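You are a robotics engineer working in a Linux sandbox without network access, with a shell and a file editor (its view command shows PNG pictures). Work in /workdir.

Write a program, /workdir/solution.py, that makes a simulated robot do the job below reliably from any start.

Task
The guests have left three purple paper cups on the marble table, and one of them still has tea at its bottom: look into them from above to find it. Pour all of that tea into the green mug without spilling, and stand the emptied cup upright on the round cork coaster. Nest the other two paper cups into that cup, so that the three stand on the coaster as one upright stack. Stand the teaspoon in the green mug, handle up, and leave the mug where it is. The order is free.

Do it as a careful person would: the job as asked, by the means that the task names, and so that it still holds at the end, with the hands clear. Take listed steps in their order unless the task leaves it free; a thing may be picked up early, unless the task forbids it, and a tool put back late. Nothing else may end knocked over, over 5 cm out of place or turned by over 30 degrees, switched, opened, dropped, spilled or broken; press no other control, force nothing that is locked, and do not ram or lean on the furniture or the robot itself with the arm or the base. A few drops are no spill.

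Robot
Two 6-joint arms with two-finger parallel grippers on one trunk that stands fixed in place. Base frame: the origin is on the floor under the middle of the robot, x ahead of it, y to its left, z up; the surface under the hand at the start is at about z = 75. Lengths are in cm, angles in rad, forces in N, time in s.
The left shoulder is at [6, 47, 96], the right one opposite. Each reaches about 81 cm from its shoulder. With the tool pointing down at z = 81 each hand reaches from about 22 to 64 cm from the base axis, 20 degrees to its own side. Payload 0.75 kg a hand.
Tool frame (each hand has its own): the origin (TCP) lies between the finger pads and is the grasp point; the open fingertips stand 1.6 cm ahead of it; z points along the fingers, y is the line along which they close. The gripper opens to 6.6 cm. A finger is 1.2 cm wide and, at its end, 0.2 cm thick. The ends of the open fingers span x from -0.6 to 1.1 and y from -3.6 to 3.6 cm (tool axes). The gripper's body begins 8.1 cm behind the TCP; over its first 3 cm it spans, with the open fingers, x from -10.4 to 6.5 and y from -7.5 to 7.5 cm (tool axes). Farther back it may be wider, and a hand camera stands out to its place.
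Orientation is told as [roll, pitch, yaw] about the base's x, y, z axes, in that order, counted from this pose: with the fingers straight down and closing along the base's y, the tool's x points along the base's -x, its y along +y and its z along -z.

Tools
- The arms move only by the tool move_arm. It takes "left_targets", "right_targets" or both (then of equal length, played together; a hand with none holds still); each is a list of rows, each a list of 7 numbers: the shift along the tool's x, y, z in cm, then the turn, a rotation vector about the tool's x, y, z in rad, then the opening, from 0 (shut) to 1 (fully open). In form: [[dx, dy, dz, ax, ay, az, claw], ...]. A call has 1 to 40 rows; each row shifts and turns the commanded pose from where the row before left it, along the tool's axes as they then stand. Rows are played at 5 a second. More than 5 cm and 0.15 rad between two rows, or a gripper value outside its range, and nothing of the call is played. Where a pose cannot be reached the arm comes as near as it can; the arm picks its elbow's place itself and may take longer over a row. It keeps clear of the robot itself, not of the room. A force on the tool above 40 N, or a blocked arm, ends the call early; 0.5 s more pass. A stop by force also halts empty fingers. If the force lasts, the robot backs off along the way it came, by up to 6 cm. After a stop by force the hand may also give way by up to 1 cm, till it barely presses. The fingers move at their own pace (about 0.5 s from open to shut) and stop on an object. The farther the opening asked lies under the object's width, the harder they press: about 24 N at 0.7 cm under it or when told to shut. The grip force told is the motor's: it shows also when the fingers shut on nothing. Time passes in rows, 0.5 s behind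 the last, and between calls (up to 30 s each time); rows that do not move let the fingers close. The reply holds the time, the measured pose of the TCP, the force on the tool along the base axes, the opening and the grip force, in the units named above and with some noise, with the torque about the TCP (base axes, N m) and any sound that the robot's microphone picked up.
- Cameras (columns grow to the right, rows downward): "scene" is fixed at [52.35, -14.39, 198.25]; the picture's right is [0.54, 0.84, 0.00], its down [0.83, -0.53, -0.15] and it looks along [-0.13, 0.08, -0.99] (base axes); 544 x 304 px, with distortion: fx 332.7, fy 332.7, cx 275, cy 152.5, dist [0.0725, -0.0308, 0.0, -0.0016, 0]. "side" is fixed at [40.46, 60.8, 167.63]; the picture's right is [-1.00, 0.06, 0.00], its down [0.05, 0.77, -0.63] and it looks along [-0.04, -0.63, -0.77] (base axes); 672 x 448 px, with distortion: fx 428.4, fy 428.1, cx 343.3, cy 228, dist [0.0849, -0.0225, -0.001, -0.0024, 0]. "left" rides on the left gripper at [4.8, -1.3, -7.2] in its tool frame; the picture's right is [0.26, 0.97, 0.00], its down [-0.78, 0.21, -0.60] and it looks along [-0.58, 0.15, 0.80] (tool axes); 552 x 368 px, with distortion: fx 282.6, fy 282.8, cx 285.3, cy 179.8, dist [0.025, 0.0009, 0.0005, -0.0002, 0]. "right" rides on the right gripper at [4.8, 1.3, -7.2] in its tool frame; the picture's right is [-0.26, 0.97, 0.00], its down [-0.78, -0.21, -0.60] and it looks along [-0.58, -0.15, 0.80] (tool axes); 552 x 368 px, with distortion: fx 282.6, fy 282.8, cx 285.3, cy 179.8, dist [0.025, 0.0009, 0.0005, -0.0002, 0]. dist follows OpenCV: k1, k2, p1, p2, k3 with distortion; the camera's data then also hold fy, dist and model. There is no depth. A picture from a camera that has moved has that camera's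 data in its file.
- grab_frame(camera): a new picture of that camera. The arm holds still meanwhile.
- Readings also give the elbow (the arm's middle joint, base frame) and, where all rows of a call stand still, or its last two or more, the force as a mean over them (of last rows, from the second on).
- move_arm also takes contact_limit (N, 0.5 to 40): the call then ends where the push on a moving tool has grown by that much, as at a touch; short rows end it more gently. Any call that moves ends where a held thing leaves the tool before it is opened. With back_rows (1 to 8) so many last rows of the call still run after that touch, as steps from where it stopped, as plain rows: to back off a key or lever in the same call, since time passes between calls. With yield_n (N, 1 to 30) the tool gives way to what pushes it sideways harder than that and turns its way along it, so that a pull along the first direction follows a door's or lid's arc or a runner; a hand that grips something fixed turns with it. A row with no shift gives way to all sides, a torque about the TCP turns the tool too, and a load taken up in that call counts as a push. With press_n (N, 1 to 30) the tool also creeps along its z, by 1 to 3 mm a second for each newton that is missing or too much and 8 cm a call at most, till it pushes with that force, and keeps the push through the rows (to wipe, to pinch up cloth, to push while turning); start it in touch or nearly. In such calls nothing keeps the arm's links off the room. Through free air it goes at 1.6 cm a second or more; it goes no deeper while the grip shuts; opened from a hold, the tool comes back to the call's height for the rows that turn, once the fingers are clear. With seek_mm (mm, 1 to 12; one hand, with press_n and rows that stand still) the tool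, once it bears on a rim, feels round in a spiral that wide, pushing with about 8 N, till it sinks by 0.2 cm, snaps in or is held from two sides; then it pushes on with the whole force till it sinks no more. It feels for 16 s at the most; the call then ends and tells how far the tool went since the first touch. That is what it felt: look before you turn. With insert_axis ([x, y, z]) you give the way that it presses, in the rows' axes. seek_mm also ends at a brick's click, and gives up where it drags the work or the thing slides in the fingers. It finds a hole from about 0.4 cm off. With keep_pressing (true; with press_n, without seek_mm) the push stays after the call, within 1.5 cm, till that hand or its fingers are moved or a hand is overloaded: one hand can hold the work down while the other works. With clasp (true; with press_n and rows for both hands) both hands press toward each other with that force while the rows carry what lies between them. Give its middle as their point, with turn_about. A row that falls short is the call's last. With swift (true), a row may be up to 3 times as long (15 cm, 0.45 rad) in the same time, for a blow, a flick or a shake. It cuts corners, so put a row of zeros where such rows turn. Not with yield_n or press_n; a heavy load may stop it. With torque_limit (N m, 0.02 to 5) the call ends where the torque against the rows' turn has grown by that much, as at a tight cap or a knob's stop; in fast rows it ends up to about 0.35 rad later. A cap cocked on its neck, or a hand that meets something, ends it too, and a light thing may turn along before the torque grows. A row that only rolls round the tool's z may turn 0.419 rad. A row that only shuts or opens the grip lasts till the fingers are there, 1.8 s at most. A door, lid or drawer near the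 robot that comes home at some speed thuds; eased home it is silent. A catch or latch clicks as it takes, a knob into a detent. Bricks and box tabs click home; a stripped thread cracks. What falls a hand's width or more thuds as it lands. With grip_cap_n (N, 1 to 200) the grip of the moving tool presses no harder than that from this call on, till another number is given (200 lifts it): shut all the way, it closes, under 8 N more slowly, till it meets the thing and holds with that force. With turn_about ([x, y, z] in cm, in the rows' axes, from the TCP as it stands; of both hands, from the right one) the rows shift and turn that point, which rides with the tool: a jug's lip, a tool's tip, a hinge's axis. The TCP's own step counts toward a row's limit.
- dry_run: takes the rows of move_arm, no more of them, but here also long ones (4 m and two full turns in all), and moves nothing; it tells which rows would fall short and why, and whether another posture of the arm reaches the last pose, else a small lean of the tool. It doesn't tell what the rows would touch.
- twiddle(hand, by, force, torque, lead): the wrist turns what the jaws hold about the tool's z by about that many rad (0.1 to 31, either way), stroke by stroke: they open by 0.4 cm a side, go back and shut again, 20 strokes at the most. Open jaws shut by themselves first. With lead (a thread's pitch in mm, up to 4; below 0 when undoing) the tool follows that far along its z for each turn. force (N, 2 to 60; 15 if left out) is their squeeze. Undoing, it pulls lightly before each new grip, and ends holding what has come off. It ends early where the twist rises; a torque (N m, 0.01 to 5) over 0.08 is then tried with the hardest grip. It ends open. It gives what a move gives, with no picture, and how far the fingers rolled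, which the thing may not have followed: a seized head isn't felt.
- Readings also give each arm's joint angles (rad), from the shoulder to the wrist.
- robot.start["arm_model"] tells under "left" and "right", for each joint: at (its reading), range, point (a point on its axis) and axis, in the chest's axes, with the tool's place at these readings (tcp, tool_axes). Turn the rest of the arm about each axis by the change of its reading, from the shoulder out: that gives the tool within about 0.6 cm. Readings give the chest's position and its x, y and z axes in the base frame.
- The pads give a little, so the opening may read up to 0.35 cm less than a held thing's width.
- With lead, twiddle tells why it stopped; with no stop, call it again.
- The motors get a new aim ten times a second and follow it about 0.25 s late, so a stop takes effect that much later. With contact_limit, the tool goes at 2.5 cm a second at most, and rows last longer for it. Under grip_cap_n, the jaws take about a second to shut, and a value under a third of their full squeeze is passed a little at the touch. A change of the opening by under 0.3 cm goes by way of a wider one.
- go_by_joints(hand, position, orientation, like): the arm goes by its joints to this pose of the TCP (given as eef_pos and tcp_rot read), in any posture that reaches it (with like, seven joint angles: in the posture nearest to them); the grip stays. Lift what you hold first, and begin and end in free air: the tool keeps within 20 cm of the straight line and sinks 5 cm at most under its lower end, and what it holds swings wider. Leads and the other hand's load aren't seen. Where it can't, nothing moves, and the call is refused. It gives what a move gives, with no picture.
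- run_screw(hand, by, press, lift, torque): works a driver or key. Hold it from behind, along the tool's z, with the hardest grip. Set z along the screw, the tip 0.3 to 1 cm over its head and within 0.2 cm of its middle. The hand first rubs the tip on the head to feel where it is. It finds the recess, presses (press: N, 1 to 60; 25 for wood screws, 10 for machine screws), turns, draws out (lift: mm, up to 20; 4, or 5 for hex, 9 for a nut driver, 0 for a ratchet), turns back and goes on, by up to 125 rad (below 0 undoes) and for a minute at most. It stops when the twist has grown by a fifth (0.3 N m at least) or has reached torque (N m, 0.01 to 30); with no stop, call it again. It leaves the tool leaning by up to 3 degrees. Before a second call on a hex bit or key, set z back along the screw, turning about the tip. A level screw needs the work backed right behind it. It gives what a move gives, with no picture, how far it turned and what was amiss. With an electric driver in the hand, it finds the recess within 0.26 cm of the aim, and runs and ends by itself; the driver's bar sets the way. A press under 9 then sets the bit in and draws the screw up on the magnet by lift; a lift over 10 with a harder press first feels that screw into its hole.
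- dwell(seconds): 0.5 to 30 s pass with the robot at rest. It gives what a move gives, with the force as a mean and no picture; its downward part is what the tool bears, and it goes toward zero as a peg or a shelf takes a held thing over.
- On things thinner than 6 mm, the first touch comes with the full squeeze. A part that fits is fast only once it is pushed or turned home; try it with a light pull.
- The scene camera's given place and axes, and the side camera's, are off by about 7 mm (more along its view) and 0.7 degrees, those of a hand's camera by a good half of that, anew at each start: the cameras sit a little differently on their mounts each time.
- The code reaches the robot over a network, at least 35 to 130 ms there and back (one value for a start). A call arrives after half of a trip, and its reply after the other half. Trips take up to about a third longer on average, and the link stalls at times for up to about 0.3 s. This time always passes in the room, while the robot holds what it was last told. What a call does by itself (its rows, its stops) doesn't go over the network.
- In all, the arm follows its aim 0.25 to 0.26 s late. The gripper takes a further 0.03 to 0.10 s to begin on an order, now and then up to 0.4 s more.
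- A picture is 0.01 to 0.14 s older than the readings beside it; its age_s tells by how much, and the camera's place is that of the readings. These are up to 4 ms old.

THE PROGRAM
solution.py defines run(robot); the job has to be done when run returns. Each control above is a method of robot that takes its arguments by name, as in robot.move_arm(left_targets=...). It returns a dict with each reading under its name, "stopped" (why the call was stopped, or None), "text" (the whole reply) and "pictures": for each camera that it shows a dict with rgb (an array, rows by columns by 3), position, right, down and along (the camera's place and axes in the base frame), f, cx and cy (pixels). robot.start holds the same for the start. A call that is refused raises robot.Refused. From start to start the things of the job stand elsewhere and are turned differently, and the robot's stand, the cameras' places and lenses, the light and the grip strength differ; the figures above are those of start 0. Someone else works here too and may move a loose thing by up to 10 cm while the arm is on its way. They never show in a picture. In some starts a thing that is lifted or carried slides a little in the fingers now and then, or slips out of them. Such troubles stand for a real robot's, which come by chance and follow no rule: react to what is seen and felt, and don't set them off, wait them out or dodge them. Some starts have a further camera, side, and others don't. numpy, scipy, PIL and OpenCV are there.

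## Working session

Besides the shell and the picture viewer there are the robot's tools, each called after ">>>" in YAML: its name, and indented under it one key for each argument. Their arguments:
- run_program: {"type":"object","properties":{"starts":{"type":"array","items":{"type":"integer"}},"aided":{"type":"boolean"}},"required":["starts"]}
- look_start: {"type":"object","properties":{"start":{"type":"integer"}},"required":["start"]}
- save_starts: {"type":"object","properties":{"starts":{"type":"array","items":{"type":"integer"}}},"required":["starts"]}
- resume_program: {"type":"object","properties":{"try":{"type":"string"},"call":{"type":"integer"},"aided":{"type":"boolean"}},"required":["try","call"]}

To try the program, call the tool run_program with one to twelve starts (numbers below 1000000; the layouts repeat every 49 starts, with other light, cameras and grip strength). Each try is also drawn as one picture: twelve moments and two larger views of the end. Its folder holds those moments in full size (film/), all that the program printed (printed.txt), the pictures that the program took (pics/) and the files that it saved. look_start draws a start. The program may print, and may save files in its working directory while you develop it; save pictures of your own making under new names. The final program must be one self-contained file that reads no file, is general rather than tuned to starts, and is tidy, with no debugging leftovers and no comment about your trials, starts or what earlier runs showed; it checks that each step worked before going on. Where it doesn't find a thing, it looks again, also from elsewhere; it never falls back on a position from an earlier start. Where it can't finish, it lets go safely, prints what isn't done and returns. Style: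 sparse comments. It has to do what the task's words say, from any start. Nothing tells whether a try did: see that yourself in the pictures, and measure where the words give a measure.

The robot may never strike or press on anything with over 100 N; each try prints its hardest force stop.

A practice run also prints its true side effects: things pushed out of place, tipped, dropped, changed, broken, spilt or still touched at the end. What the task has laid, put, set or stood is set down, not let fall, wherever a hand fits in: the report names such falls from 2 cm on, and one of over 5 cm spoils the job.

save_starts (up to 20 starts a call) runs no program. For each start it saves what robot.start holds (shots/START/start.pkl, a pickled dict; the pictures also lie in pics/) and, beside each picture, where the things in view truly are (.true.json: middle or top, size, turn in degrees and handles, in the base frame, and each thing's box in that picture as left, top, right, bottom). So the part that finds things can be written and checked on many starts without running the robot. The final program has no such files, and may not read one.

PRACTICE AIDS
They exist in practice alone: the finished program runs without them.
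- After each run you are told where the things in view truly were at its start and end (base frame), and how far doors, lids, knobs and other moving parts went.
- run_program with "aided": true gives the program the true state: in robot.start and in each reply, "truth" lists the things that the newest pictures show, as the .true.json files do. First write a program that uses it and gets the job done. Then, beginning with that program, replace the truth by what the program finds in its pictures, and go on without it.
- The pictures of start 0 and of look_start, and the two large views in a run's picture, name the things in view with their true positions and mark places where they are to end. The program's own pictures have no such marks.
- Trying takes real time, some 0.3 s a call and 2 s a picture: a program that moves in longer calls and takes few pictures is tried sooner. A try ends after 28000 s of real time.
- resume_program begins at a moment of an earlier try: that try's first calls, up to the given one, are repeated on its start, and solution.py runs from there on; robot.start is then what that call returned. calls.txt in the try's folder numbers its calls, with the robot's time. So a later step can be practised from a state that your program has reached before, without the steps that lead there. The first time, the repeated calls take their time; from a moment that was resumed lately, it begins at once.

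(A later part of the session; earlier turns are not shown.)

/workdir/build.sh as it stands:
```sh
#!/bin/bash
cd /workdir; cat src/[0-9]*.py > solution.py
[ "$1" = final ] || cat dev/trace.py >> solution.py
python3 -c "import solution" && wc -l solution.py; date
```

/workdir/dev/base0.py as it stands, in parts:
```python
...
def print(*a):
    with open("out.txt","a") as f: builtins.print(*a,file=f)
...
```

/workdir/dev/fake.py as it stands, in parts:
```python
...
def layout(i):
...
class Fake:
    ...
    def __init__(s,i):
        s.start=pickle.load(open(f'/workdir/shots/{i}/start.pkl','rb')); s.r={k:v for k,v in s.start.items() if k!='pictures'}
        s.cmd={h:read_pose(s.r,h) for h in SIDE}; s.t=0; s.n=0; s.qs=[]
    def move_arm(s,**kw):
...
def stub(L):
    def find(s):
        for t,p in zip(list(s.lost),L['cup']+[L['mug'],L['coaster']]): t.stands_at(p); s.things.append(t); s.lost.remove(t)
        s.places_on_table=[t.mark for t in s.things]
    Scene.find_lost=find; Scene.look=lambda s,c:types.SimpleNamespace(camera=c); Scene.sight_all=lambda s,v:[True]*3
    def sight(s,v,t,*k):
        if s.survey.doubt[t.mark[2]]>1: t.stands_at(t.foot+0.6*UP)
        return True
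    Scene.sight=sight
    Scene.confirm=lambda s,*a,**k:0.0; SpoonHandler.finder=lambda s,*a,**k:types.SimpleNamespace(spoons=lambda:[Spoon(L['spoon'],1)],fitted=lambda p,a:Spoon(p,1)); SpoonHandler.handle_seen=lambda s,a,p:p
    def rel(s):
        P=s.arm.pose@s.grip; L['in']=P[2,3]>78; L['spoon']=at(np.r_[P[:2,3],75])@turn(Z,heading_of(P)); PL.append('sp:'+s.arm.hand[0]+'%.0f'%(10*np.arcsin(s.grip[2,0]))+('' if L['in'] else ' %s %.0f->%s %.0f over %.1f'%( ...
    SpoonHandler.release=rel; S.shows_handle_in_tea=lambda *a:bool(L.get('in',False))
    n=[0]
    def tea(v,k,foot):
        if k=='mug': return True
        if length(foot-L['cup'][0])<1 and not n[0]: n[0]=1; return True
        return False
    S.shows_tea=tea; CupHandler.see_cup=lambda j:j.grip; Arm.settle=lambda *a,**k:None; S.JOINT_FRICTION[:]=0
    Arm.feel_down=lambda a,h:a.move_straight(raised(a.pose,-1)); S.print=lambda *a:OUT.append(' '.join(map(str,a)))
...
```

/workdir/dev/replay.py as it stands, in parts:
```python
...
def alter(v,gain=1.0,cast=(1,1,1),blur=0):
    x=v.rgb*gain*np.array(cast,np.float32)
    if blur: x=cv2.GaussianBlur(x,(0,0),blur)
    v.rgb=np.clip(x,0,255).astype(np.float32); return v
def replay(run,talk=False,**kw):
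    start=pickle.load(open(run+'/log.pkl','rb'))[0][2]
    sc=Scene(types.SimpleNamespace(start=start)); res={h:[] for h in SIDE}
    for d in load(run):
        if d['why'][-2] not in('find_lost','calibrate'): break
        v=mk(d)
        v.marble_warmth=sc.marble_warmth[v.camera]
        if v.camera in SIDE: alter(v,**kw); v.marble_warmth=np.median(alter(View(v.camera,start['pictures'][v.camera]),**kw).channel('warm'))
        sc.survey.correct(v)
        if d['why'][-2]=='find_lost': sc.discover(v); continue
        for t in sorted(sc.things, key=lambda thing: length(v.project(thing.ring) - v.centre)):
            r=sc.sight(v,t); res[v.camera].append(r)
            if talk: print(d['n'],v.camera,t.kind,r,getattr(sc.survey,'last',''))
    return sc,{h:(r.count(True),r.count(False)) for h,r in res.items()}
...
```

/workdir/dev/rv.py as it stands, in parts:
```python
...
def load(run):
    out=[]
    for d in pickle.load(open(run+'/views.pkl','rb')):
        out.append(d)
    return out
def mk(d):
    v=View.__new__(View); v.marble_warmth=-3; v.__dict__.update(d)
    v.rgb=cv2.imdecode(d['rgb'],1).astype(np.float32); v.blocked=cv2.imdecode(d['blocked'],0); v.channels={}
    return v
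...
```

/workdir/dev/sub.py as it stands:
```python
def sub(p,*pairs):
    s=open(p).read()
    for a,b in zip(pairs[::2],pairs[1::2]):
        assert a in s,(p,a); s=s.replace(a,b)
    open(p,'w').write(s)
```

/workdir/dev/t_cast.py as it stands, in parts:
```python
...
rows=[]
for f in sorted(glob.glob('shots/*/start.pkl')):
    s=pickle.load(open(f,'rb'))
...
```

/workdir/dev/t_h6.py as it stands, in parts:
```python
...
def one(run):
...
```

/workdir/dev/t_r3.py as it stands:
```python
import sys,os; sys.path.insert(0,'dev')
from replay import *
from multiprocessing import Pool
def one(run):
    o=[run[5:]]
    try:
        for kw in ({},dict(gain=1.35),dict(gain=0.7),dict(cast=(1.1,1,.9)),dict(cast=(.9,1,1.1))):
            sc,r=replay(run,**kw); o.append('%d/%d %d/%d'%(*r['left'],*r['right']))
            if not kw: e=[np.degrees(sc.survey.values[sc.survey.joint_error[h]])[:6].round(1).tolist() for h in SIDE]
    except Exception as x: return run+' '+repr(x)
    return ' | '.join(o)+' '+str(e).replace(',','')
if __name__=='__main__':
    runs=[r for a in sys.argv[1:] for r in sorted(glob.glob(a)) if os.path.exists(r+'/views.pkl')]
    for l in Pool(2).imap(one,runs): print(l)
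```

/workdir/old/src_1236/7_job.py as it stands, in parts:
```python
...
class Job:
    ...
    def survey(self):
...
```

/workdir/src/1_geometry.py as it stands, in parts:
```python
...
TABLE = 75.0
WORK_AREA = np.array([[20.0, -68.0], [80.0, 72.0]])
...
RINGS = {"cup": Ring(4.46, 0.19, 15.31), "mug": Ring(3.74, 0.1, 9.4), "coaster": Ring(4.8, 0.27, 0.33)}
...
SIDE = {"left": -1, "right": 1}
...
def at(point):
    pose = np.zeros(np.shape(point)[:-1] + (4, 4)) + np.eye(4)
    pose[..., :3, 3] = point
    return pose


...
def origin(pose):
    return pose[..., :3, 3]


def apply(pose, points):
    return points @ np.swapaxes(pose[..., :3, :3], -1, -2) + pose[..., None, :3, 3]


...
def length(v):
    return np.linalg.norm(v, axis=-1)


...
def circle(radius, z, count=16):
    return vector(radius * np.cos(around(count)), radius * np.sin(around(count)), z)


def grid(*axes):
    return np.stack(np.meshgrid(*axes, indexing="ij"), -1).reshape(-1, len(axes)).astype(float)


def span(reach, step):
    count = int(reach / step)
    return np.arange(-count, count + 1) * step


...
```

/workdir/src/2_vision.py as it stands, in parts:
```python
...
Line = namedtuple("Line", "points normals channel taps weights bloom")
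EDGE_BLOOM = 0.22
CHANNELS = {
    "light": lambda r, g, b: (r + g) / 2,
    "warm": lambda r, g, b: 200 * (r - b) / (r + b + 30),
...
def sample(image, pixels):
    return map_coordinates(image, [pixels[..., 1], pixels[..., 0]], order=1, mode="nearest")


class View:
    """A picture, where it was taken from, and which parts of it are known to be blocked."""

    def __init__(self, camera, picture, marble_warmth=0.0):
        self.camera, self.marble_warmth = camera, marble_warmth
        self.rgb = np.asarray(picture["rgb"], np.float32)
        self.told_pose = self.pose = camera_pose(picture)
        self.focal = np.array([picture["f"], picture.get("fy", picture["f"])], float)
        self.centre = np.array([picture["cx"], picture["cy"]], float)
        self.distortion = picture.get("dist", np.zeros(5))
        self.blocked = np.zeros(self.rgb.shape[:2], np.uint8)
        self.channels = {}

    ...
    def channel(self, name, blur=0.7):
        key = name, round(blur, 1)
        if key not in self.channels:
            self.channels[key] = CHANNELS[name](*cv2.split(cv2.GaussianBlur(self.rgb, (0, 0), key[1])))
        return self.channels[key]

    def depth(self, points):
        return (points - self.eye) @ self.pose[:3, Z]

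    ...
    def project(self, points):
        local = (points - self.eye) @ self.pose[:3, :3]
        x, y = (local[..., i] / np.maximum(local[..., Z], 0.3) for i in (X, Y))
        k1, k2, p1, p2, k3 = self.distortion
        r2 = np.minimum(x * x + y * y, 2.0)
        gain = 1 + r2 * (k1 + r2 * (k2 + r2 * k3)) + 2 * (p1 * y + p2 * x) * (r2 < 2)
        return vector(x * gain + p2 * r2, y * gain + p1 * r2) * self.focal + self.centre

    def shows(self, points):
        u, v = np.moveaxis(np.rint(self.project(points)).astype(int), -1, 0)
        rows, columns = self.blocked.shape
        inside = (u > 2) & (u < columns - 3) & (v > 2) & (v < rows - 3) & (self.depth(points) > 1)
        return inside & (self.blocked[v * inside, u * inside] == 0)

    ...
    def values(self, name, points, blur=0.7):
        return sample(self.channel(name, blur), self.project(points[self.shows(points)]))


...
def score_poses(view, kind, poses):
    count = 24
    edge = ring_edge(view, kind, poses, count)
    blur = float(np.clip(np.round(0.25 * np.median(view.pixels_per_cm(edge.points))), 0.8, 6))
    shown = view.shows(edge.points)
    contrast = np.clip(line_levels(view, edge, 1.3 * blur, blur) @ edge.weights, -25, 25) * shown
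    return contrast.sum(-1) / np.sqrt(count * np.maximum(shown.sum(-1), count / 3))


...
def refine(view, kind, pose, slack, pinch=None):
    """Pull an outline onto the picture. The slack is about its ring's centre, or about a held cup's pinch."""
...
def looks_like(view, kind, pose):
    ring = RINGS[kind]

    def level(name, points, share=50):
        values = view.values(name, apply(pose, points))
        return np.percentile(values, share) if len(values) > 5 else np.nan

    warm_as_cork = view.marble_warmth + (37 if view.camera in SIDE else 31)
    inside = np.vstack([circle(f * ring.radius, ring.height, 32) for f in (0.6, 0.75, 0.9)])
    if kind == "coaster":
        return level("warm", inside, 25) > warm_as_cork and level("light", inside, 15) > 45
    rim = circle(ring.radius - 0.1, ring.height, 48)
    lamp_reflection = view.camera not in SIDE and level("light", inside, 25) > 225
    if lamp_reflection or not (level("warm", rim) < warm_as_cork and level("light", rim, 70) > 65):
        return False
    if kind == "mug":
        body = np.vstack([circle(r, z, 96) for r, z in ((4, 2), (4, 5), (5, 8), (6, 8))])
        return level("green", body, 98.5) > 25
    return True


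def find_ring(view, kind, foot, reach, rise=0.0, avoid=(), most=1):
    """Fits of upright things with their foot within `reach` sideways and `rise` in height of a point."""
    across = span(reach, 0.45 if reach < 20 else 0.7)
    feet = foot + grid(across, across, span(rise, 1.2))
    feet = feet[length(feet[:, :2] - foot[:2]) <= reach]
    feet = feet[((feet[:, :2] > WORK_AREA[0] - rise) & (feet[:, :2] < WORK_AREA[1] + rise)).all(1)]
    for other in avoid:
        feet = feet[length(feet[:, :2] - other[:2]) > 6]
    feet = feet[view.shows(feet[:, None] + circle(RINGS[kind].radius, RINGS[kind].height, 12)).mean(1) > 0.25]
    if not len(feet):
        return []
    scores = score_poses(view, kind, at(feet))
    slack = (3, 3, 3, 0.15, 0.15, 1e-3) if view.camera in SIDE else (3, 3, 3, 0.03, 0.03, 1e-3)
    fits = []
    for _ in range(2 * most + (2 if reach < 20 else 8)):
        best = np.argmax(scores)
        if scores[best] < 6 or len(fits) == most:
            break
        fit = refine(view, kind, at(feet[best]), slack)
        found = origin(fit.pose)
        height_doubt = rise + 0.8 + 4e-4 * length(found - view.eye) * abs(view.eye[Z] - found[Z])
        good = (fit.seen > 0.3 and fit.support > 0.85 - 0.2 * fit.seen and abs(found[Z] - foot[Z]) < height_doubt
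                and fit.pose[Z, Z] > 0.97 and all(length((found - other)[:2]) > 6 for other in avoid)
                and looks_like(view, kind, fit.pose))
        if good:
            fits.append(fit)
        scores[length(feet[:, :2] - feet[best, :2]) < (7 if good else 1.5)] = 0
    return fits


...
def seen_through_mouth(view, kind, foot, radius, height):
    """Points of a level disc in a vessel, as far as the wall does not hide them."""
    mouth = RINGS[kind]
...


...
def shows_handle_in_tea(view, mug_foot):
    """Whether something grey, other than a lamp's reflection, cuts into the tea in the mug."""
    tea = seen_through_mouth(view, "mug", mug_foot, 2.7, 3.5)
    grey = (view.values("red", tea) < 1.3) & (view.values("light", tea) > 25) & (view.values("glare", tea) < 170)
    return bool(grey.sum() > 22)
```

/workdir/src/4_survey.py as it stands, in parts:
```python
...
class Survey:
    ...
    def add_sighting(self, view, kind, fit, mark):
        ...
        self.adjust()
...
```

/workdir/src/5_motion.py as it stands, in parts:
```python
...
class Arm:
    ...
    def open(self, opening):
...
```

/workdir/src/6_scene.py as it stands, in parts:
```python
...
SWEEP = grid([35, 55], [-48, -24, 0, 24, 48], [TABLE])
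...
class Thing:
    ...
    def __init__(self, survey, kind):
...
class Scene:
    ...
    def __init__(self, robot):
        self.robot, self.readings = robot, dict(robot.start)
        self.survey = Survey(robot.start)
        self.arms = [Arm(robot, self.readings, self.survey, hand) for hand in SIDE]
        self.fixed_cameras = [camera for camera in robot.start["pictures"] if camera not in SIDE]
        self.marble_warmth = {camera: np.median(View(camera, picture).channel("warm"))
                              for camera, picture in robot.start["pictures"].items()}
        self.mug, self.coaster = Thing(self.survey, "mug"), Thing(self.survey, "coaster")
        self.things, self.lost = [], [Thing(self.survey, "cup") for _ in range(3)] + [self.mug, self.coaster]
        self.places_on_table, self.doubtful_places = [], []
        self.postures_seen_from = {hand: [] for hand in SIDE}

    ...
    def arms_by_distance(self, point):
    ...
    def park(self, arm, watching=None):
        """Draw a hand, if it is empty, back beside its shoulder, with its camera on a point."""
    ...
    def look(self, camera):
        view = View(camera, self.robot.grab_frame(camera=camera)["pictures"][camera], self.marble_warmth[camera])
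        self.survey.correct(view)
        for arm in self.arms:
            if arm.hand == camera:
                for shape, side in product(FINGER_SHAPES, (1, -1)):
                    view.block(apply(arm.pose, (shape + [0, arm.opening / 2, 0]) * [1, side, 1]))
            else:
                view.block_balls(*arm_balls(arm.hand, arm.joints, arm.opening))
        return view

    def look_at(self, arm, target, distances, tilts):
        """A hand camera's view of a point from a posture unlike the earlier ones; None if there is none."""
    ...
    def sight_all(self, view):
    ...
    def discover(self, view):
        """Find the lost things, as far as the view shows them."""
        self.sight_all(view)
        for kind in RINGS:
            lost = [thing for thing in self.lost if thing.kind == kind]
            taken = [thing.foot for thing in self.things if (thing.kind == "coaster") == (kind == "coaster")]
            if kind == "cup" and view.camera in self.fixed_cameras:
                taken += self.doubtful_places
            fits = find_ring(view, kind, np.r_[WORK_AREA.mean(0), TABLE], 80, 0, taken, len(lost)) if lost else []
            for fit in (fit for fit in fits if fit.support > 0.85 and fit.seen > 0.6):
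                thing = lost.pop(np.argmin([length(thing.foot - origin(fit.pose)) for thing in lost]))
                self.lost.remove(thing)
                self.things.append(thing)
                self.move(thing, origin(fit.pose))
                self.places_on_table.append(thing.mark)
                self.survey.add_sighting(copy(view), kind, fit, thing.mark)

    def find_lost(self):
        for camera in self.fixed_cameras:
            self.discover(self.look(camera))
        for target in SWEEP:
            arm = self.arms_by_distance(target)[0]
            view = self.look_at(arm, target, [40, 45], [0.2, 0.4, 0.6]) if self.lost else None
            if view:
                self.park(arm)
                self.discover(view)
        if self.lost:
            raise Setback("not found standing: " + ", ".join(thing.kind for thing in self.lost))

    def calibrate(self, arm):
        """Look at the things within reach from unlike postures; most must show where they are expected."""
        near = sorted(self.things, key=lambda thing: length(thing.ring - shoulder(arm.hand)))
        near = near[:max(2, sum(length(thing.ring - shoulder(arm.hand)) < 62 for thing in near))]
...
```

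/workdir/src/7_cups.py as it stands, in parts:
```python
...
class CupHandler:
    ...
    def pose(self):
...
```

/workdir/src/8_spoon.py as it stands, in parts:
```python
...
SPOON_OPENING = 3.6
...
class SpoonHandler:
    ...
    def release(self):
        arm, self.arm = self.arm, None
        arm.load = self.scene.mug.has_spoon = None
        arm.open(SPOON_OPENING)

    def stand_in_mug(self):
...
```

View /workdir/v/in7.png

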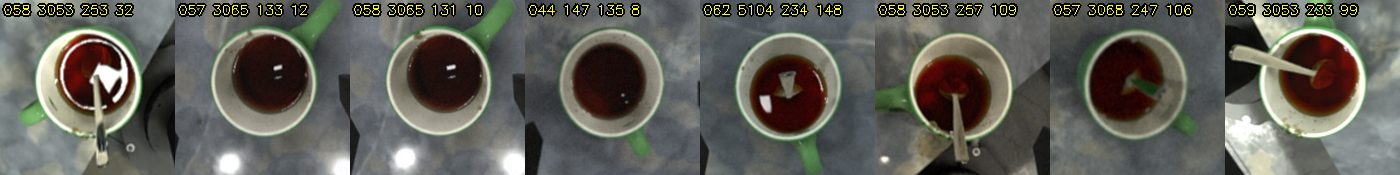

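```bash
cd /workdir && python3 - <<'E'
import sys; sys.path.insert(0,'dev')
from sub import sub
sub('src/2_vision.py',
'''    """Whether something grey, other than a lamp's reflection, cuts into the tea in the mug."""
    tea = seen_through_mouth(view, "mug", mug_foot, 2.7, 3.5)
    grey = (view.values("red", tea) < 1.3) & (view.values("light", tea) > 25) & (view.values("glare", tea) < 170)
    return bool(grey.sum() > 22)
''','''    """Whether something grey cuts into the tea in the mug; what is as bright as the rim is a lamp's reflection."""
    tea = seen_through_mouth(view, "mug", mug_foot, 2.7, 3.5)
    rim = np.median(view.values("glare", mug_foot + circle(RINGS["mug"].radius, RINGS["mug"].height)))
    grey = (view.values("red", tea) < 1.3) & (view.values("light", tea) > 0.13 * rim)
    return bool((grey & (view.values("glare", tea) < 0.8 * rim)).sum() > 20)
''')
sub('src/8_spoon.py',
'''        arm, self.arm = self.arm, None
        arm.load = self.scene.mug.has_spoon = None
        arm.open(SPOON_OPENING)
''','''        arm, mug = self.arm, self.scene.mug
        if length((origin(arm.pose @ self.grip) - mug.foot)[:2]) < 14:
            mug.has_spoon = None
        self.arm = arm.load = None
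        arm.open(SPOON_OPENING)
''')
E
./build.sh final; cat > dev/t_miss.py <<'E'
import sys; sys.path.insert(0,'dev')
from replay import *
run=sys.argv[1]; foot=np.array([38.7,48.6,75.])
for d in load(run):
    if d['why'][-2]!='find_lost' or d['n']>100: continue
    v=mk(d); v.marble_warmth=d['marble_warmth']
    if v.shows(foot+circle(4.46,15.3)).mean()<0.4: continue
    feet=foot+grid(span(4,.45),span(4,.45),[0]); sc=score_poses(v,'cup',at(feet)); 
    fit=refine(v,'cup',at(feet[np.argmax(sc)]),(3, 3, 3, 0.15, 0.15, 1e-3) if v.camera in SIDE else (3, 3, 3, 0.03, 0.03, 1e-3))
    rim=apply(fit.pose,circle(4.36,15.31,48))
    print(d['n'],v.camera,'score %.1f seen %.2f sup %.2f'%(sc.max(),fit.seen,fit.support),(origin(fit.pose)-foot).round(1),'up %.3f'%fit.pose[2,2],looks_like(v,'cup',fit.pose),'rim light %.0f warm %.0f marble %.0f %.0f'%(np.percentile(v.values('light',rim),70),np.median(v.values('warm',rim)),np.median(v.channel('light')),v.marble_warmth))
E
python3 dev/t_miss.py runs/068_start5100; python3 - <<'E'
import sys; sys.path.insert(0,'dev')
from rv import *
import fake
R=[]
for f in sorted(glob.glob('shots/*/start.pkl')):
    s=pickle.load(open(f,'rb')); L=fake.layout(int(f.split('/')[1]))
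    for cam in ('scene','side'):
        if cam not in s['pictures']: continue
        v=View(cam,s['pictures'][cam]); m=np.median(v.channel('light'))
        for kind,foot in [('cup',c) for c in L['cup']]+[('mug',L['mug']),('coaster',L['coaster'])]:
            feet=foot+grid(span(4,.45),span(4,.45),[0]); sc=score_poses(v,kind,at(feet)); fit=refine(v,kind,at(feet[np.argmax(sc)]),(3, 3, 3, 0.03, 0.03, 1e-3))
            if fit.support>0.9 and fit.seen>0.9:
                r=RINGS[kind]; x=np.percentile(v.values('light',apply(fit.pose,circle(r.radius-.1,r.height,48))),70) if kind!='coaster' else np.percentile(v.values('light',apply(fit.pose,circle(r.radius*.75,r.height,48))),15)
                R.append((kind,x,m))
for k in RINGS:
    A=np.array([r[1:] for r in R if r[0]==k]); print(k,len(A),np.percentile(A[:,0],[0,2,10,50,100]).round(),np.percentile(A[:,1],[0,2,10,50,100]).round(),np.percentile(A[:,0]/A[:,1],[0,2,10,50,100]).round(2))
E
```

```text
1794 solution.py
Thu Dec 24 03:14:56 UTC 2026
3 scene score 13.2 seen 1.00 sup 0.83 [-0.1  0.5  4.2] up 1.000 True rim light 77 warm 2 marble 66 -7
17 left score 14.0 seen 0.67 sup 0.83 [ 0.3 -0.2 -0.5] up 1.000 True rim light 152 warm 19 marble 50 5
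32 left score 9.7 seen 1.00 sup 0.22 [ 6.1 -6.6 -0.5] up 0.977 True rim light 96 warm 6 marble 53 5
35 scene score 14.8 seen 1.00 sup 0.85 [ 0.1 -1.2  2.9] up 1.000 True rim light 76 warm 2 marble 66 -7
67 scene score 15.2 seen 1.00 sup 0.91 [ 0.1 -1.4  3.1] up 1.000 True rim light 77 warm 2 marble 66 -7
cup 331 [ 78.  88. 105. 135. 195.] [52. 53. 57. 65. 93.] [1.33 1.43 1.7  2.08 2.97]
mug 103 [ 68.  78.  88. 117. 169.] [52. 55. 57. 65. 93.] [1.17 1.24 1.39 1.75 2.39]
coaster 95 [ 58.  59.  80. 101. 155.] [52. 53. 57. 65. 93.] [0.85 1.   1.27 1.58 2.05]
```

```bash
cd /workdir && python3 - <<'E'
import sys; sys.path.insert(0,'dev')
from sub import sub
sub('src/2_vision.py',
'''    def __init__(self, camera, picture, marble_warmth=0.0):
        self.camera, self.marble_warmth = camera, marble_warmth
''','''    def __init__(self, camera, picture, usual=None):
        self.camera, self.usual = camera, usual
''',
'''    def depth(self, points):
''','''    def usual_levels(self):
        """The colour cast and brightness of the camera, if the picture is a wide one."""
        return {name: np.median(self.channel(name)) for name in ("warm", "light")}

    def depth(self, points):
''',
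'''    warm_as_cork = view.marble_warmth + (37 if view.camera in SIDE else 31)
''','''    warm_as_cork, light = view.usual["warm"] + (37 if view.camera in SIDE else 31), view.usual["light"]
''',
'level("light", inside, 15) > 45','level("light", inside, 15) > 0.65 * light',
'level("light", rim, 70) > 65','level("light", rim, 70) > 0.95 * light')
sub('src/6_scene.py',
'''        self.marble_warmth = {camera: np.median(View(camera, picture).channel("warm"))
                              for camera, picture in robot.start["pictures"].items()}
''','''        self.usual = {camera: View(camera, picture).usual_levels() for camera, picture in robot.start["pictures"].items()}
''','self.marble_warmth[camera]','self.usual[camera]',
'''        """Find the lost things, as far as the view shows them."""
        self.sight_all(view)
''','''        """Find the lost things that the view shows plainly; gives the places where one shows faintly."""
        self.sight_all(view)
        hints = []
''',
'''            for fit in (fit for fit in fits if fit.support > 0.85 and fit.seen > 0.6):
''','''            for fit in fits:
                if fit.support < 0.85 or fit.seen < 0.6:
                    hints.append(np.r_[origin(fit.pose)[:2], TABLE + RINGS[kind].height / 3])
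                    continue
''',
'''                self.survey.add_sighting(copy(view), kind, fit, thing.mark)

    def find_lost(self):
        for camera in self.fixed_cameras:
            self.discover(self.look(camera))
        for target in SWEEP:
            arm = self.arms_by_distance(target)[0]
            view = self.look_at(arm, target, [40, 45], [0.2, 0.4, 0.6]) if self.lost else None
            if view:
                self.park(arm)
                self.discover(view)
''','''                self.survey.add_sighting(copy(view), kind, fit, thing.mark)
        return hints

    def search_at(self, target):
        arm = self.arms_by_distance(target)[0]
        view = self.look_at(arm, target, [40, 45], [0.2, 0.4, 0.6]) if self.lost else None
        if view is None:
            return []
        self.park(arm)
        return self.discover(view)

    def find_lost(self):
        hints = [hint for camera in self.fixed_cameras for hint in self.discover(self.look(camera))]
        for target in hints + list(SWEEP):
            for hint in self.search_at(target):
                self.search_at(hint)
''')
sub('dev/replay.py','''        v.marble_warmth=sc.marble_warmth[v.camera]
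''','''        v.usual=sc.usual[v.camera]
''',"v.marble_warmth=np.median(alter(View(v.camera,start['pictures'][v.camera]),**kw).channel('warm'))","v.usual=alter(View(v.camera,start['pictures'][v.camera]),**kw).usual_levels()")
sub('dev/rv.py',"v.marble_warmth=-3","v.usual=dict(warm=-3,light=65)")
E
./build.sh final; cat dev/t_disc.py
```

```text
1806 solution.py
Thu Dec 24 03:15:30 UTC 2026
import sys,json,glob,pickle,types,os; sys.path.insert(0,'/workdir/dev')
from fake import *
from PIL import Image
def pic(f):
    c=json.load(open(f[:-3]+'json')); c['rgb']=np.array(Image.open(f).convert('RGB')); return c
jobs={}
for f in glob.glob('/workdir/runs/*/pics/00[3-6]_scene.png'):
    i=int(f.split('start')[1].split('/')[0]); 
    if int(f.split('/')[-3][:3])>=12 and int(f.split('/')[-3][:3]) not in range(18,44): jobs[i]=f
for d in glob.glob('/workdir/shots/*'): jobs.setdefault(int(d.split('/')[-1]),d+'/pics/000_scene.png')
n=0
for i,f in sorted(jobs.items())[int(sys.argv[1])::2]:
    same=[int(d.split('/')[-1]) for d in glob.glob('/workdir/shots/*') if int(d.split('/')[-1])%49==i%49]
    j=i if i in same else same[0]; L=layout(j); r=Fake(j); r.start['pictures']['scene']=pic(f)
    r.grab_frame=lambda camera:r.start
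    sc=Scene(r)
    if 'runs' in f:
        for a in sc.arms: sc.park(a)
    sc.discover(sc.look('scene')); n+=1
    bad=[(t.kind,t.foot.round()) for t in sc.things if min(length((t.foot-p)[:2]) for p in (L['cup'] if t.kind=='cup' else [L[t.kind]]))>6]
    if bad or (sc.lost and 'runs' in f): print(i,f[9:20],'ghost',bad,'lost',[t.kind for t in sc.lost])
print(n,'checked')
```

```bash
cd /workdir && export OMP_NUM_THREADS=1; sed -i 's/^    j=i if i in same else same\[0\]/    if not same: continue\n    j=i if i in same else same[0]/; s/sc.discover(sc.look(.scene.)); n+=1/H=sc.discover(sc.look("scene")); n+=1/; s/\[t.kind for t in sc.lost\])$/[t.kind for t in sc.lost],np.round(H).tolist())/' dev/t_disc.py; (python3 dev/t_disc.py 0 & python3 dev/t_disc.py 1; wait); timeout 400 python3 dev/t_r3.py 'runs/05[3-8]*' 'runs/06*' | cut -c1-78; python3 dev/fake.py 32 19 0
```

```text
12 shots/12/pi ghost [('coaster', array([44., 44., 75.]))] lost [] []
20 runs/045_st ghost [] lost ['cup'] []
22 runs/045_st ghost [] lost ['cup'] [[45.0, 53.0, 80.0]]
28 runs/045_st ghost [] lost ['cup', 'mug'] []
38 runs/052_st ghost [] lost ['mug'] []
42 runs/046_st ghost [] lost ['mug'] [[41.0, 7.0, 78.0]]
49 runs/012_st ghost [] lost ['mug'] []
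53 runs/012_st ghost [] lost ['mug'] []
58 runs/012_st ghost [] lost ['mug'] []
106 runs/015_st ghost [('coaster', array([51., 39., 75.]))] lost ['cup'] []
113 runs/016_st ghost [] lost ['mug'] []
147 runs/044_st ghost [] lost ['mug'] []
155 runs/044_st ghost [('coaster', array([51., 39., 75.]))] lost ['cup'] [[54.0, 52.0, 80.0]]
166 runs/044_st ghost [] lost ['mug'] []
988 shots/988/p ghost [('coaster', array([50., 39., 75.]))] lost [] []
992 shots/992/p ghost [('coaster', array([42., 42., 75.]))] lost [] []
2021 runs/057_st ghost [('coaster', array([42., 43., 75.]))] lost [] []
3046 runs/057_st ghost [('coaster', array([51., 39., 75.]))] lost [] []
3053 runs/057_st ghost [] lost ['mug'] []
5003 runs/059_st ghost [] lost ['mug'] []
5010 runs/059_st ghost [('coaster', array([45., 43., 75.]))] lost [] []
5027 runs/059_st ghost [] lost ['mug'] []
5035 runs/059_st ghost [] lost ['mug'] []
5096 runs/062_st ghost [] lost ['mug'] []
5100 runs/068_st ghost [] lost ['cup', 'mug'] [[39.0, 49.0, 80.0]]
5104 runs/062_st ghost [('coaster', array([53., 37., 75.]))] lost [] []
5115 runs/062_st ghost [] lost ['mug'] []
94 checked
19 runs/012_st ghost [] lost ['mug'] []
39 runs/046_st ghost [] lost ['mug'] []
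43 runs/046_st ghost [] lost ['cup'] [[42.0, 46.0, 80.0]]
56 runs/053_st ghost [] lost ['mug'] []
59 runs/015_st ghost [] lost ['mug'] []
61 runs/015_st ghost [('coaster', array([42., 44., 75.]))] lost [] []
77 runs/053_st ghost [] lost ['mug', 'coaster'] [[39.0, 22.0, 75.0]]
102 runs/016_st ghost [] lost ['mug'] [[36.0, -1.0, 78.0]]
179 runs/053_st ghost [] lost ['mug'] []
2047 runs/055_st ghost [] lost ['coaster'] [[29.0, 30.0, 75.0]]
5007 runs/059_st ghost [] lost ['cup'] []
5103 runs/068_st ghost [] lost ['mug'] []
94 checked
053_start179 | 16/0 19/0 | 15/1 19/0 | 16/0 19/0 | 16/0 19/0 | 16/0 19/0 [[-0.
053_start56 | 16/0 14/1 | 16/0 14/1 | 16/0 14/1 | 16/0 14/1 | 16/0 14/1 [[-0.7
053_start77 | 14/0 13/0 | 14/0 13/0 | 14/0 13/0 | 14/0 13/0 | 14/0 13/0 [[0.1 
053_start79 | 13/0 15/0 | 13/0 15/0 | 13/0 15/0 | 14/0 15/0 | 13/0 15/0 [[-1.7
053_start85 | 14/0 15/0 | 14/0 15/0 | 14/0 15/0 | 14/0 15/0 | 14/0 15/0 [[0.9 
053_start92 | 17/0 19/0 | 17/0 19/0 | 17/0 19/0 | 17/0 19/0 | 17/0 19/0 [[0.5 
054_start134 | 13/0 15/0 | 13/0 15/0 | 13/0 15/0 | 13/0 15/0 | 13/0 15/0 [[0.8
054_start32 | 14/1 15/0 | 14/1 15/0 | 14/1 15/0 | 15/0 15/0 | 14/1 15/0 [[0.3 
054_start56 | 16/0 14/1 | 16/0 14/1 | 16/0 14/1 | 16/0 14/1 | 16/0 14/1 [[-0.8
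054_start83 | 16/0 16/0 | 16/0 16/0 | 16/0 16/0 | 16/0 16/0 | 16/0 16/0 [[0.1 
054_start85 | 14/0 15/0 | 14/0 15/0 | 14/0 15/0 | 14/0 15/0 | 14/0 15/0 [[0.9 
054_start89 | 16/0 14/1 | 16/0 13/2 | 16/0 14/1 | 16/0 13/2 | 16/0 14/1 [[-0.7
056_start2021 | 15/0 19/0 | 15/0 19/0 | 15/0 19/0 | 15/0 19/0 | 15/0 19/0 [[1.
058_start3053 | 15/0 15/0 | 15/0 15/0 | 15/0 15/0 | 15/0 15/0 | 15/0 15/0 [[-0
058_start3065 | 19/0 19/0 | 19/0 19/0 | 19/0 19/0 | 19/0 19/0 | 19/0 19/0 [[-0
061_start5066 | 19/0 16/0 | 19/0 16/0 | 19/0 16/0 | 19/0 16/0 | 19/0 16/0 [[-1
061_start5068 | 16/0 14/0 | 16/0 14/0 | 16/0 14/0 | 16/0 14/0 | 16/0 14/0 [[1.
061_start5079 | 15/0 15/0 | 14/1 15/0 | 15/0 15/0 | 15/0 15/0 | 15/0 15/0 [[-0
068_start5100 | 0/0 0/0 | 0/0 0/0 | 0/0 0/0 | 0/0 0/0 | 0/0 0/0 [[-0.0 -0.1 0.
068_start5103 | 16/0 19/1 | 16/0 19/1 | 16/0 19/1 | 16/0 19/1 | 16/0 19/1 [[-0
068_start5107 | 16/0 17/1 | 16/0 18/0 | 16/0 18/0 | 16/0 17/1 | 16/0 18/0 [[0.
068_start5115 | 16/0 17/0 | 16/0 17/0 | 16/0 17/0 | 16/0 17/0 | 16/0 17/0 [[-0
32 All done. mu:r0 co:l0 cu:l0 cu:l2 sp:r-4 [ 28. -51.] -12->[ 34. -44.] 75 over -2.1 sp:r4 sim 348 calls 119 cpu 12 [31.8  1.8] [ 40. -21.]
19 All done. mu:r5 co:l0 cu:l0 cu:l0 sp:r3 [ 51. -53.] -177->[ 52. -38.] -120 over -2.8 sp:r4 sim 349 calls 119 cpu 12 [50.2  3.1] [ 43. -20.]
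0 All done. mu:r0 co:l0 cu:l0 cu:l4 sp:r4 sim 324 calls 104 cpu 8 [39.8 -1.3] [ 40. -20.]
```

```bash
cd /workdir && export OMP_NUM_THREADS=1; python3 - <<'E'
import sys,json,glob; sys.path.insert(0,'dev')
from fake import *
from PIL import Image
for r in '045_start28 052_start38 012_start49 012_start53 012_start58 016_start113 044_start147 044_start166 057_start3053 059_start5003 059_start5027 059_start5035 062_start5096 068_start5100 062_start5115 046_start39 053_start56 068_start5103'.split():
    i=int(r.split('start')[1]); f=sorted(glob.glob(f'runs/{r}/pics/00[3-6]_scene.png'))[0]
    c=json.load(open(f[:-3]+'json')); c['rgb']=np.array(Image.open(f).convert('RGB')); v=View('scene',c); v.usual=v.usual_levels()
    j=[int(d.split('/')[-1]) for d in glob.glob('/workdir/shots/*') if int(d.split('/')[-1])%49==i%49][0]; foot=layout(j)['mug']
    feet=foot+grid(span(4,.45),span(4,.45),[0]); sc=score_poses(v,'mug',at(feet)); fit=refine(v,'mug',at(feet[np.argmax(sc)]),(3, 3, 3, 0.03, 0.03, 1e-3))
    body = np.vstack([circle(r, z, 96) for r, z in ((4, 2), (4, 5), (5, 8), (6, 8))])
    print(r,'score %.0f sup %.2f'%(sc.max(),fit.support),'dz %.1f'%(fit.pose[2,3]-75),looks_like(v,'mug',fit.pose),'rim %.0f/%.0f green %.0f'%(np.percentile(v.values('light',apply(fit.pose,circle(3.64,9.4,48))),70),v.usual['light'],np.percentile(v.values('green',apply(fit.pose,body)),98.5)),'marble green %.0f'%np.median(v.channel('green')),len(find_ring(v,'mug',np.r_[WORK_AREA.mean(0),TABLE],80,0,layout(j)['cup'])))
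E
```

```text
045_start28 score 18 sup 1.00 dz 3.0 True rim 124/72 green 49 marble green 1 0
052_start38 score 14 sup 0.85 dz 3.9 True rim 107/62 green 34 marble green -12 0
012_start49 score 9 sup 1.00 dz 5.8 True rim 93/65 green 37 marble green -4 0
012_start53 score 18 sup 1.00 dz 3.2 True rim 102/61 green 48 marble green -4 0
012_start58 score 11 sup 1.00 dz 4.1 True rim 106/65 green 50 marble green -7 0
016_start113 score 14 sup 0.92 dz 4.9 True rim 127/68 green 49 marble green -4 0
044_start147 score 8 sup 0.97 dz 4.6 False rim 80/61 green 22 marble green -6 0
044_start166 score 9 sup 1.00 dz 5.9 True rim 87/65 green 33 marble green -4 0
057_start3053 score 12 sup 0.85 dz 4.0 True rim 122/69 green 57 marble green -5 0
059_start5003 score 15 sup 1.00 dz 6.0 True rim 115/60 green 47 marble green -4 0
059_start5027 score 16 sup 1.00 dz 4.7 True rim 115/71 green 52 marble green -5 0
059_start5035 score 14 sup 0.91 dz 2.7 False rim 84/61 green 24 marble green -2 0
062_start5096 score 21 sup 1.00 dz 2.0 True rim 132/75 green 56 marble green -5 0
068_start5100 score 10 sup 0.83 dz 5.6 True rim 92/66 green 37 marble green -1 0
062_start5115 score 15 sup 1.00 dz 4.4 True rim 143/84 green 52 marble green -2 0
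046_start39 score 14 sup 0.90 dz 4.8 True rim 101/63 green 61 marble green -6 0
053_start56 score 14 sup 1.00 dz 2.9 True rim 120/74 green 51 marble green 0 0
068_start5103 score 10 sup 0.96 dz 5.1 True rim 103/63 green 35 marble green -3 0
```

```bash
cd /workdir && export OMP_NUM_THREADS=1; python3 - <<'E'
import sys; sys.path.insert(0,'dev')
from sub import sub
sub('src/2_vision.py','(2 if reach < 20 else 8)','(2 if reach < 20 else 24)',
'for name in ("warm", "light")}','for name in ("warm", "green", "light")}',
'return level("green", body, 98.5) > 25','return level("green", body, 98.5) > view.usual["green"] + 24')
sub('dev/rv.py',"v.usual=dict(warm=-3,light=65)","v.usual=dict(warm=-3,light=65,green=-4)")
E
./build.sh final; (python3 dev/t_disc.py 0 & python3 dev/t_disc.py 1; wait) | grep -v "ghost \[('coaster', array(\[[45]., [34]., 75.\]))\] lost \[\]" | sed 's/array//'
```

```text
1806 solution.py
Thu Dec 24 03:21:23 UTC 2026
19 runs/012_st ghost [] lost ['mug'] []
39 runs/046_st ghost [] lost ['mug'] []
43 runs/046_st ghost [] lost ['cup'] [[42.0, 46.0, 80.0]]
61 runs/015_st ghost [('coaster', ([42., 44., 75.]))] lost [] []
77 runs/053_st ghost [] lost ['coaster'] [[39.0, 22.0, 75.0]]
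102 runs/016_st ghost [] lost ['mug'] [[36.0, -1.0, 78.0]]
179 runs/053_st ghost [] lost ['mug'] []
2047 runs/055_st ghost [] lost ['coaster'] [[29.0, 30.0, 75.0]]
5007 runs/059_st ghost [] lost ['cup'] []
5103 runs/068_st ghost [] lost ['mug'] []
94 checked
12 shots/12/pi ghost [('coaster', ([44., 44., 75.]))] lost [] []
20 runs/045_st ghost [] lost ['cup'] []
22 runs/045_st ghost [] lost ['cup'] [[45.0, 53.0, 80.0]]
42 runs/046_st ghost [] lost ['mug'] [[41.0, 7.0, 78.0]]
49 runs/012_st ghost [] lost ['mug'] []
58 runs/012_st ghost [] lost ['mug'] []
106 runs/015_st ghost [('coaster', ([51., 39., 75.]))] lost [] []
113 runs/016_st ghost [] lost ['mug'] []
147 runs/044_st ghost [] lost ['mug'] []
155 runs/044_st ghost [('coaster', ([51., 39., 75.]))] lost ['cup'] [[54.0, 52.0, 80.0]]
166 runs/044_st ghost [] lost ['mug'] []
988 shots/988/p ghost [('coaster', ([50., 39., 75.]))] lost [] []
992 shots/992/p ghost [('coaster', ([42., 42., 75.]))] lost [] []
2021 runs/057_st ghost [('coaster', ([42., 43., 75.]))] lost [] []
3046 runs/057_st ghost [('coaster', ([51., 39., 75.]))] lost [] []
5010 runs/059_st ghost [('coaster', ([45., 43., 75.]))] lost [] []
5100 runs/068_st ghost [] lost ['cup', 'mug'] [[39.0, 49.0, 80.0]]
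5104 runs/062_st ghost [('coaster', ([53., 37., 75.]))] lost [] []
5115 runs/062_st ghost [] lost ['mug'] []
94 checked
```

```bash
cd /workdir && export OMP_NUM_THREADS=1; python3 - <<'E'
import sys; sys.path.insert(0,'dev')
from sub import sub
sub('src/2_vision.py','(2 if reach < 20 else 24)','(2 if reach < 20 else 12)',
'''    return contrast.sum(-1) / np.sqrt(count * np.maximum(shown.sum(-1), count / 3))
''','''    scores = contrast.sum(-1) / np.sqrt(count * np.maximum(shown.sum(-1), count / 3))
    if kind == "mug":
        green = sample(view.channel("green"), view.project(apply(poses, MUG_BODY[::3])))
        scores *= green.max(-1) > view.usual["green"] + 18
    return scores
''',
'''    if kind == "mug":
        body = np.vstack([circle(r, z, 96) for r, z in ((4, 2), (4, 5), (5, 8), (6, 8))])
        return level("green", body, 98.5) > view.usual["green"] + 24
    return True
''','''    return kind == "cup" or level("green", MUG_BODY, 98.5) > view.usual["green"] + 24
''',
'''EDGE_BLOOM = 0.22
''','''EDGE_BLOOM = 0.22
MUG_BODY = np.vstack([circle(radius, z, 96) for radius, z in ((4, 2), (4, 5), (5, 8), (6, 8))])
''')
E
./build.sh final; (python3 dev/t_disc.py 0 & python3 dev/t_disc.py 1; wait) | sed 's/array//' | grep -v "ghost ..'coaster', ..[45].\., [34].\., 75\..... lost \[\]"; timeout 400 python3 dev/t_r3.py 'runs/05[3-8]*' 'runs/06*' | cut -c1-72 | awk '{s=s" "$3","$4} END{print s}'
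```

```text
1808 solution.py
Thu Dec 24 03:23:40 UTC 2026
43 runs/046_st ghost [] lost ['cup'] [[42.0, 46.0, 80.0]]
77 runs/053_st ghost [] lost ['coaster'] [[39.0, 22.0, 75.0]]
102 runs/016_st ghost [] lost ['mug'] [[36.0, -1.0, 78.0]]
2047 runs/055_st ghost [] lost ['coaster'] [[29.0, 30.0, 75.0]]
5007 runs/059_st ghost [] lost ['cup'] []
94 checked
20 runs/045_st ghost [] lost ['cup'] []
22 runs/045_st ghost [] lost ['cup'] [[45.0, 53.0, 80.0]]
28 runs/045_st ghost [] lost ['cup'] []
42 runs/046_st ghost [] lost ['mug'] [[41.0, 7.0, 78.0]]
155 runs/044_st ghost [('coaster', ([51., 39., 75.]))] lost ['cup'] [[54.0, 52.0, 80.0]]
5100 runs/068_st ghost [] lost ['cup', 'mug'] [[39.0, 49.0, 80.0], [36.0, 0.0, 78.0]]
94 checked
 16/0,19/0 16/0,14/1 14/0,13/0 13/0,15/0 14/0,15/0 17/0,19/0 13/0,15/0 14/1,15/0 16/0,14/1 16/0,16/0 14/0,15/0 16/0,14/1 15/0,19/0 15/0,15/0 19/0,19/0 19/0,16/0 16/0,14/0 15/0,15/0 0/0,0/0 16/0,19/1 16/0,17/1 16/0,17/0
```

```bash
cd /workdir && sed -i 's/(2 if reach < 20 else 12)/(2 if reach < 20 else 24)/' src/2_vision.py; tail -3 runs/066_start5119/calls.txt; cat > dev/peek4.py <<'E'
import numpy as np
from scipy.spatial.transform import Rotation as Ro
def run(robot):
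    s=robot.start
    def show(s,tag):
        c=[t for t in s.get('truth',[]) if t['name']=='used paper cup' and t['centre'][1]<50 and 'tilt' in t]
        print(tag,*[' '.join(map(str,t['centre']))+' t%d |'%t['tilt'] for t in c],s['left_eef_pos'][2],s['left_ft_force'][2],s['left_opening'],bool(s['stopped']))
    R=Ro.from_euler('xyz',s['left_tcp_rot']).as_matrix()@np.diag([-1,1,-1])
    for *d,o,n in MOVES:
        v=R.T@np.array(d)/n
        show(robot.move_arm(left_targets=[[*v,0,0,0,o/6.6]]*n),(*d,o))
    robot.grab_frame(camera='left')
E
(cat dev/peek4.py; echo 'MOVES=[(0,0,0,3.2,10),(-.7,.7,.7,3.2,3),(0,0,0,1.4,3),(0,0,0,0,3)]+[(0,0,-.4,0,2)]*4+[(0,0,1.2,0,3)]*3') > solution.py
```

```text
121 230.8 s move_arm
122 231.8 s move_arm
123 235.1 s move_arm
```

>>> resume_program:
  try: "066_start5119"
  call: 123
  aided: true

```text
start 5119: the program ran to its end; ended at 250 s after 12 calls; force stops 0; side effects: cup far is still touched; picture: runs/069_start5119/film.png
truly, at the start (base frame, cm): used paper cup middle [34.6, 20.4, 82.7], turned -44.0 degrees; mug middle [34.6, 5.3, 79.7], turned 43.0 degrees; coaster top [32.6, 39.3, 75.6], turned -84.0 degrees; used paper cup middle [48.9, 35.6, 82.7], turned -103.0 degrees; used paper cup middle [38.7, 56.2, 82.7], turned 43.0 degrees; cup far top [48.9, 35.6, 75.9], turned -103.0 degrees; teaspoon middle [47.8, -34.4, 75.7], turned -87.0 degrees; mug green top [33.3, 4.1, 75.7], turned 43.0 degrees; coaster middle [32.6, 39.3, 75.3], turned -84.0 degrees
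truly, at the end (base frame, cm): used paper cup middle [31.0, 40.2, 85.2], turned 1.0 degrees; mug middle [34.6, 5.3, 79.7], turned 43.0 degrees; coaster top [32.7, 39.3, 75.6], turned -84.0 degrees; used paper cup middle [31.1, 40.5, 88.9], turned -102.0 degrees; cup near top [30.8, 40.8, 78.4], turned 1.0 degrees; used paper cup middle [38.7, 56.2, 82.7], turned 43.0 degrees; cup far top [30.9, 40.9, 82.1], turned -102.0 degrees; teaspoon middle [47.8, -34.4, 75.7], turned -87.0 degrees; mug green top [33.3, 4.1, 75.7], turned 43.0 degrees; coaster middle [32.7, 39.3, 75.3], turned -84.0 degrees
(0, 0, 0, 3.2) 31.6 39.4 83.3 t0 | 31.5 39.9 87.0 t2 | 93.12 0.2 3.2 False
(-0.7, 0.7, 0.7, 3.2) 31.6 39.4 83.3 t0 | 31.5 39.9 87.0 t2 | 93.11 -1.4 3.2 False
(0, 0, 0, 1.4) 31.6 39.4 83.3 t0 | 31.5 39.9 87.0 t2 | 93.1 -2.0 1.4 False
(0, 0, 0, 0) 31.8 39.8 83.6 t4 | 31.7 40.1 87.3 t3 | 93.12 0.1 0.08 False
(0, 0, -0.4, 0) 31.7 39.9 83.5 t4 | 31.6 40.2 87.2 t3 | 93.05 6.7 0.08 False
(0, 0, -0.4, 0) 31.8 39.9 83.5 t5 | 31.7 40.2 87.2 t3 | 93.04 14.6 0.08 False
(0, 0, -0.4, 0) 31.8 39.9 83.5 t5 | 31.8 40.2 87.2 t3 | 92.99 18.6 0.08 False
(0, 0, -0.4, 0) 31.9 39.9 83.6 t5 | 32.0 40.1 87.2 t3 | 92.98 28.8 0.08 False
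(0, 0, 1.2, 0) 31.7 40.0 83.5 t4 | 31.7 40.3 87.2 t2 | 93.01 0.2 0.08 False
(0, 0, 1.2, 0) 31.1 40.2 84.1 t5 | 31.2 40.5 87.8 t3 | 93.52 -9.4 0.08 False
(0, 0, 1.2, 0) 31.0 40.2 85.2 t5 | 31.1 40.5 88.9 t3 | 94.64 -10.4 0.08 False
```

```bash
cd /workdir && cat build.sh && ./build.sh final && wc -l solution.py && timeout 500 python3 dev/fake.py 32 19 0 2>&1 | tail -30
```

```text
#!/bin/bash
cd /workdir; cat src/[0-9]*.py > solution.py
[ "$1" = final ] || cat dev/trace.py >> solution.py
python3 -c "import solution" && wc -l solution.py; date
1808 solution.py
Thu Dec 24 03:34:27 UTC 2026
1808 solution.py
32 All done. mu:r0 co:l0 cu:l0 cu:l2 sp:r-4 [ 28. -51.] -12->[ 34. -44.] 75 over -2.1 sp:r4 sim 348 calls 119 cpu 12 [31.8  1.8] [ 40. -21.]
19 All done. mu:r5 co:l0 cu:l0 cu:l0 sp:r3 [ 51. -53.] -177->[ 52. -38.] -120 over -2.8 sp:r4 sim 349 calls 119 cpu 12 [50.2  3.1] [ 43. -20.]
0 All done. mu:r0 co:l0 cu:l0 cu:l4 sp:r4 sim 324 calls 104 cpu 8 [39.8 -1.3] [ 40. -20.]
```

```bash
cd /workdir && ls src && wc -l src/* && ls runs | tail -12 && ls old
```

```text
1_geometry.py
2_vision.py
3_spoon.py
4_survey.py
5_motion.py
6_scene.py
7_cups.py
8_spoon.py
9_job.py
  187 src/1_geometry.py
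  270 src/2_vision.py
  120 src/3_spoon.py
  127 src/4_survey.py
  260 src/5_motion.py
  288 src/6_scene.py
  208 src/7_cups.py
  176 src/8_spoon.py
  172 src/9_job.py
 1808 total
062_start5119
062_start5122
063_start5119
064_start5119
065_start5119
066_start5119
067_start5119
068_start5100
068_start5103
068_start5107
068_start5115
069_start5119
run059.py
run062.py
solution_run046.py
solution_run055.py
src_006
src_1236
src_run046
src_run055
```

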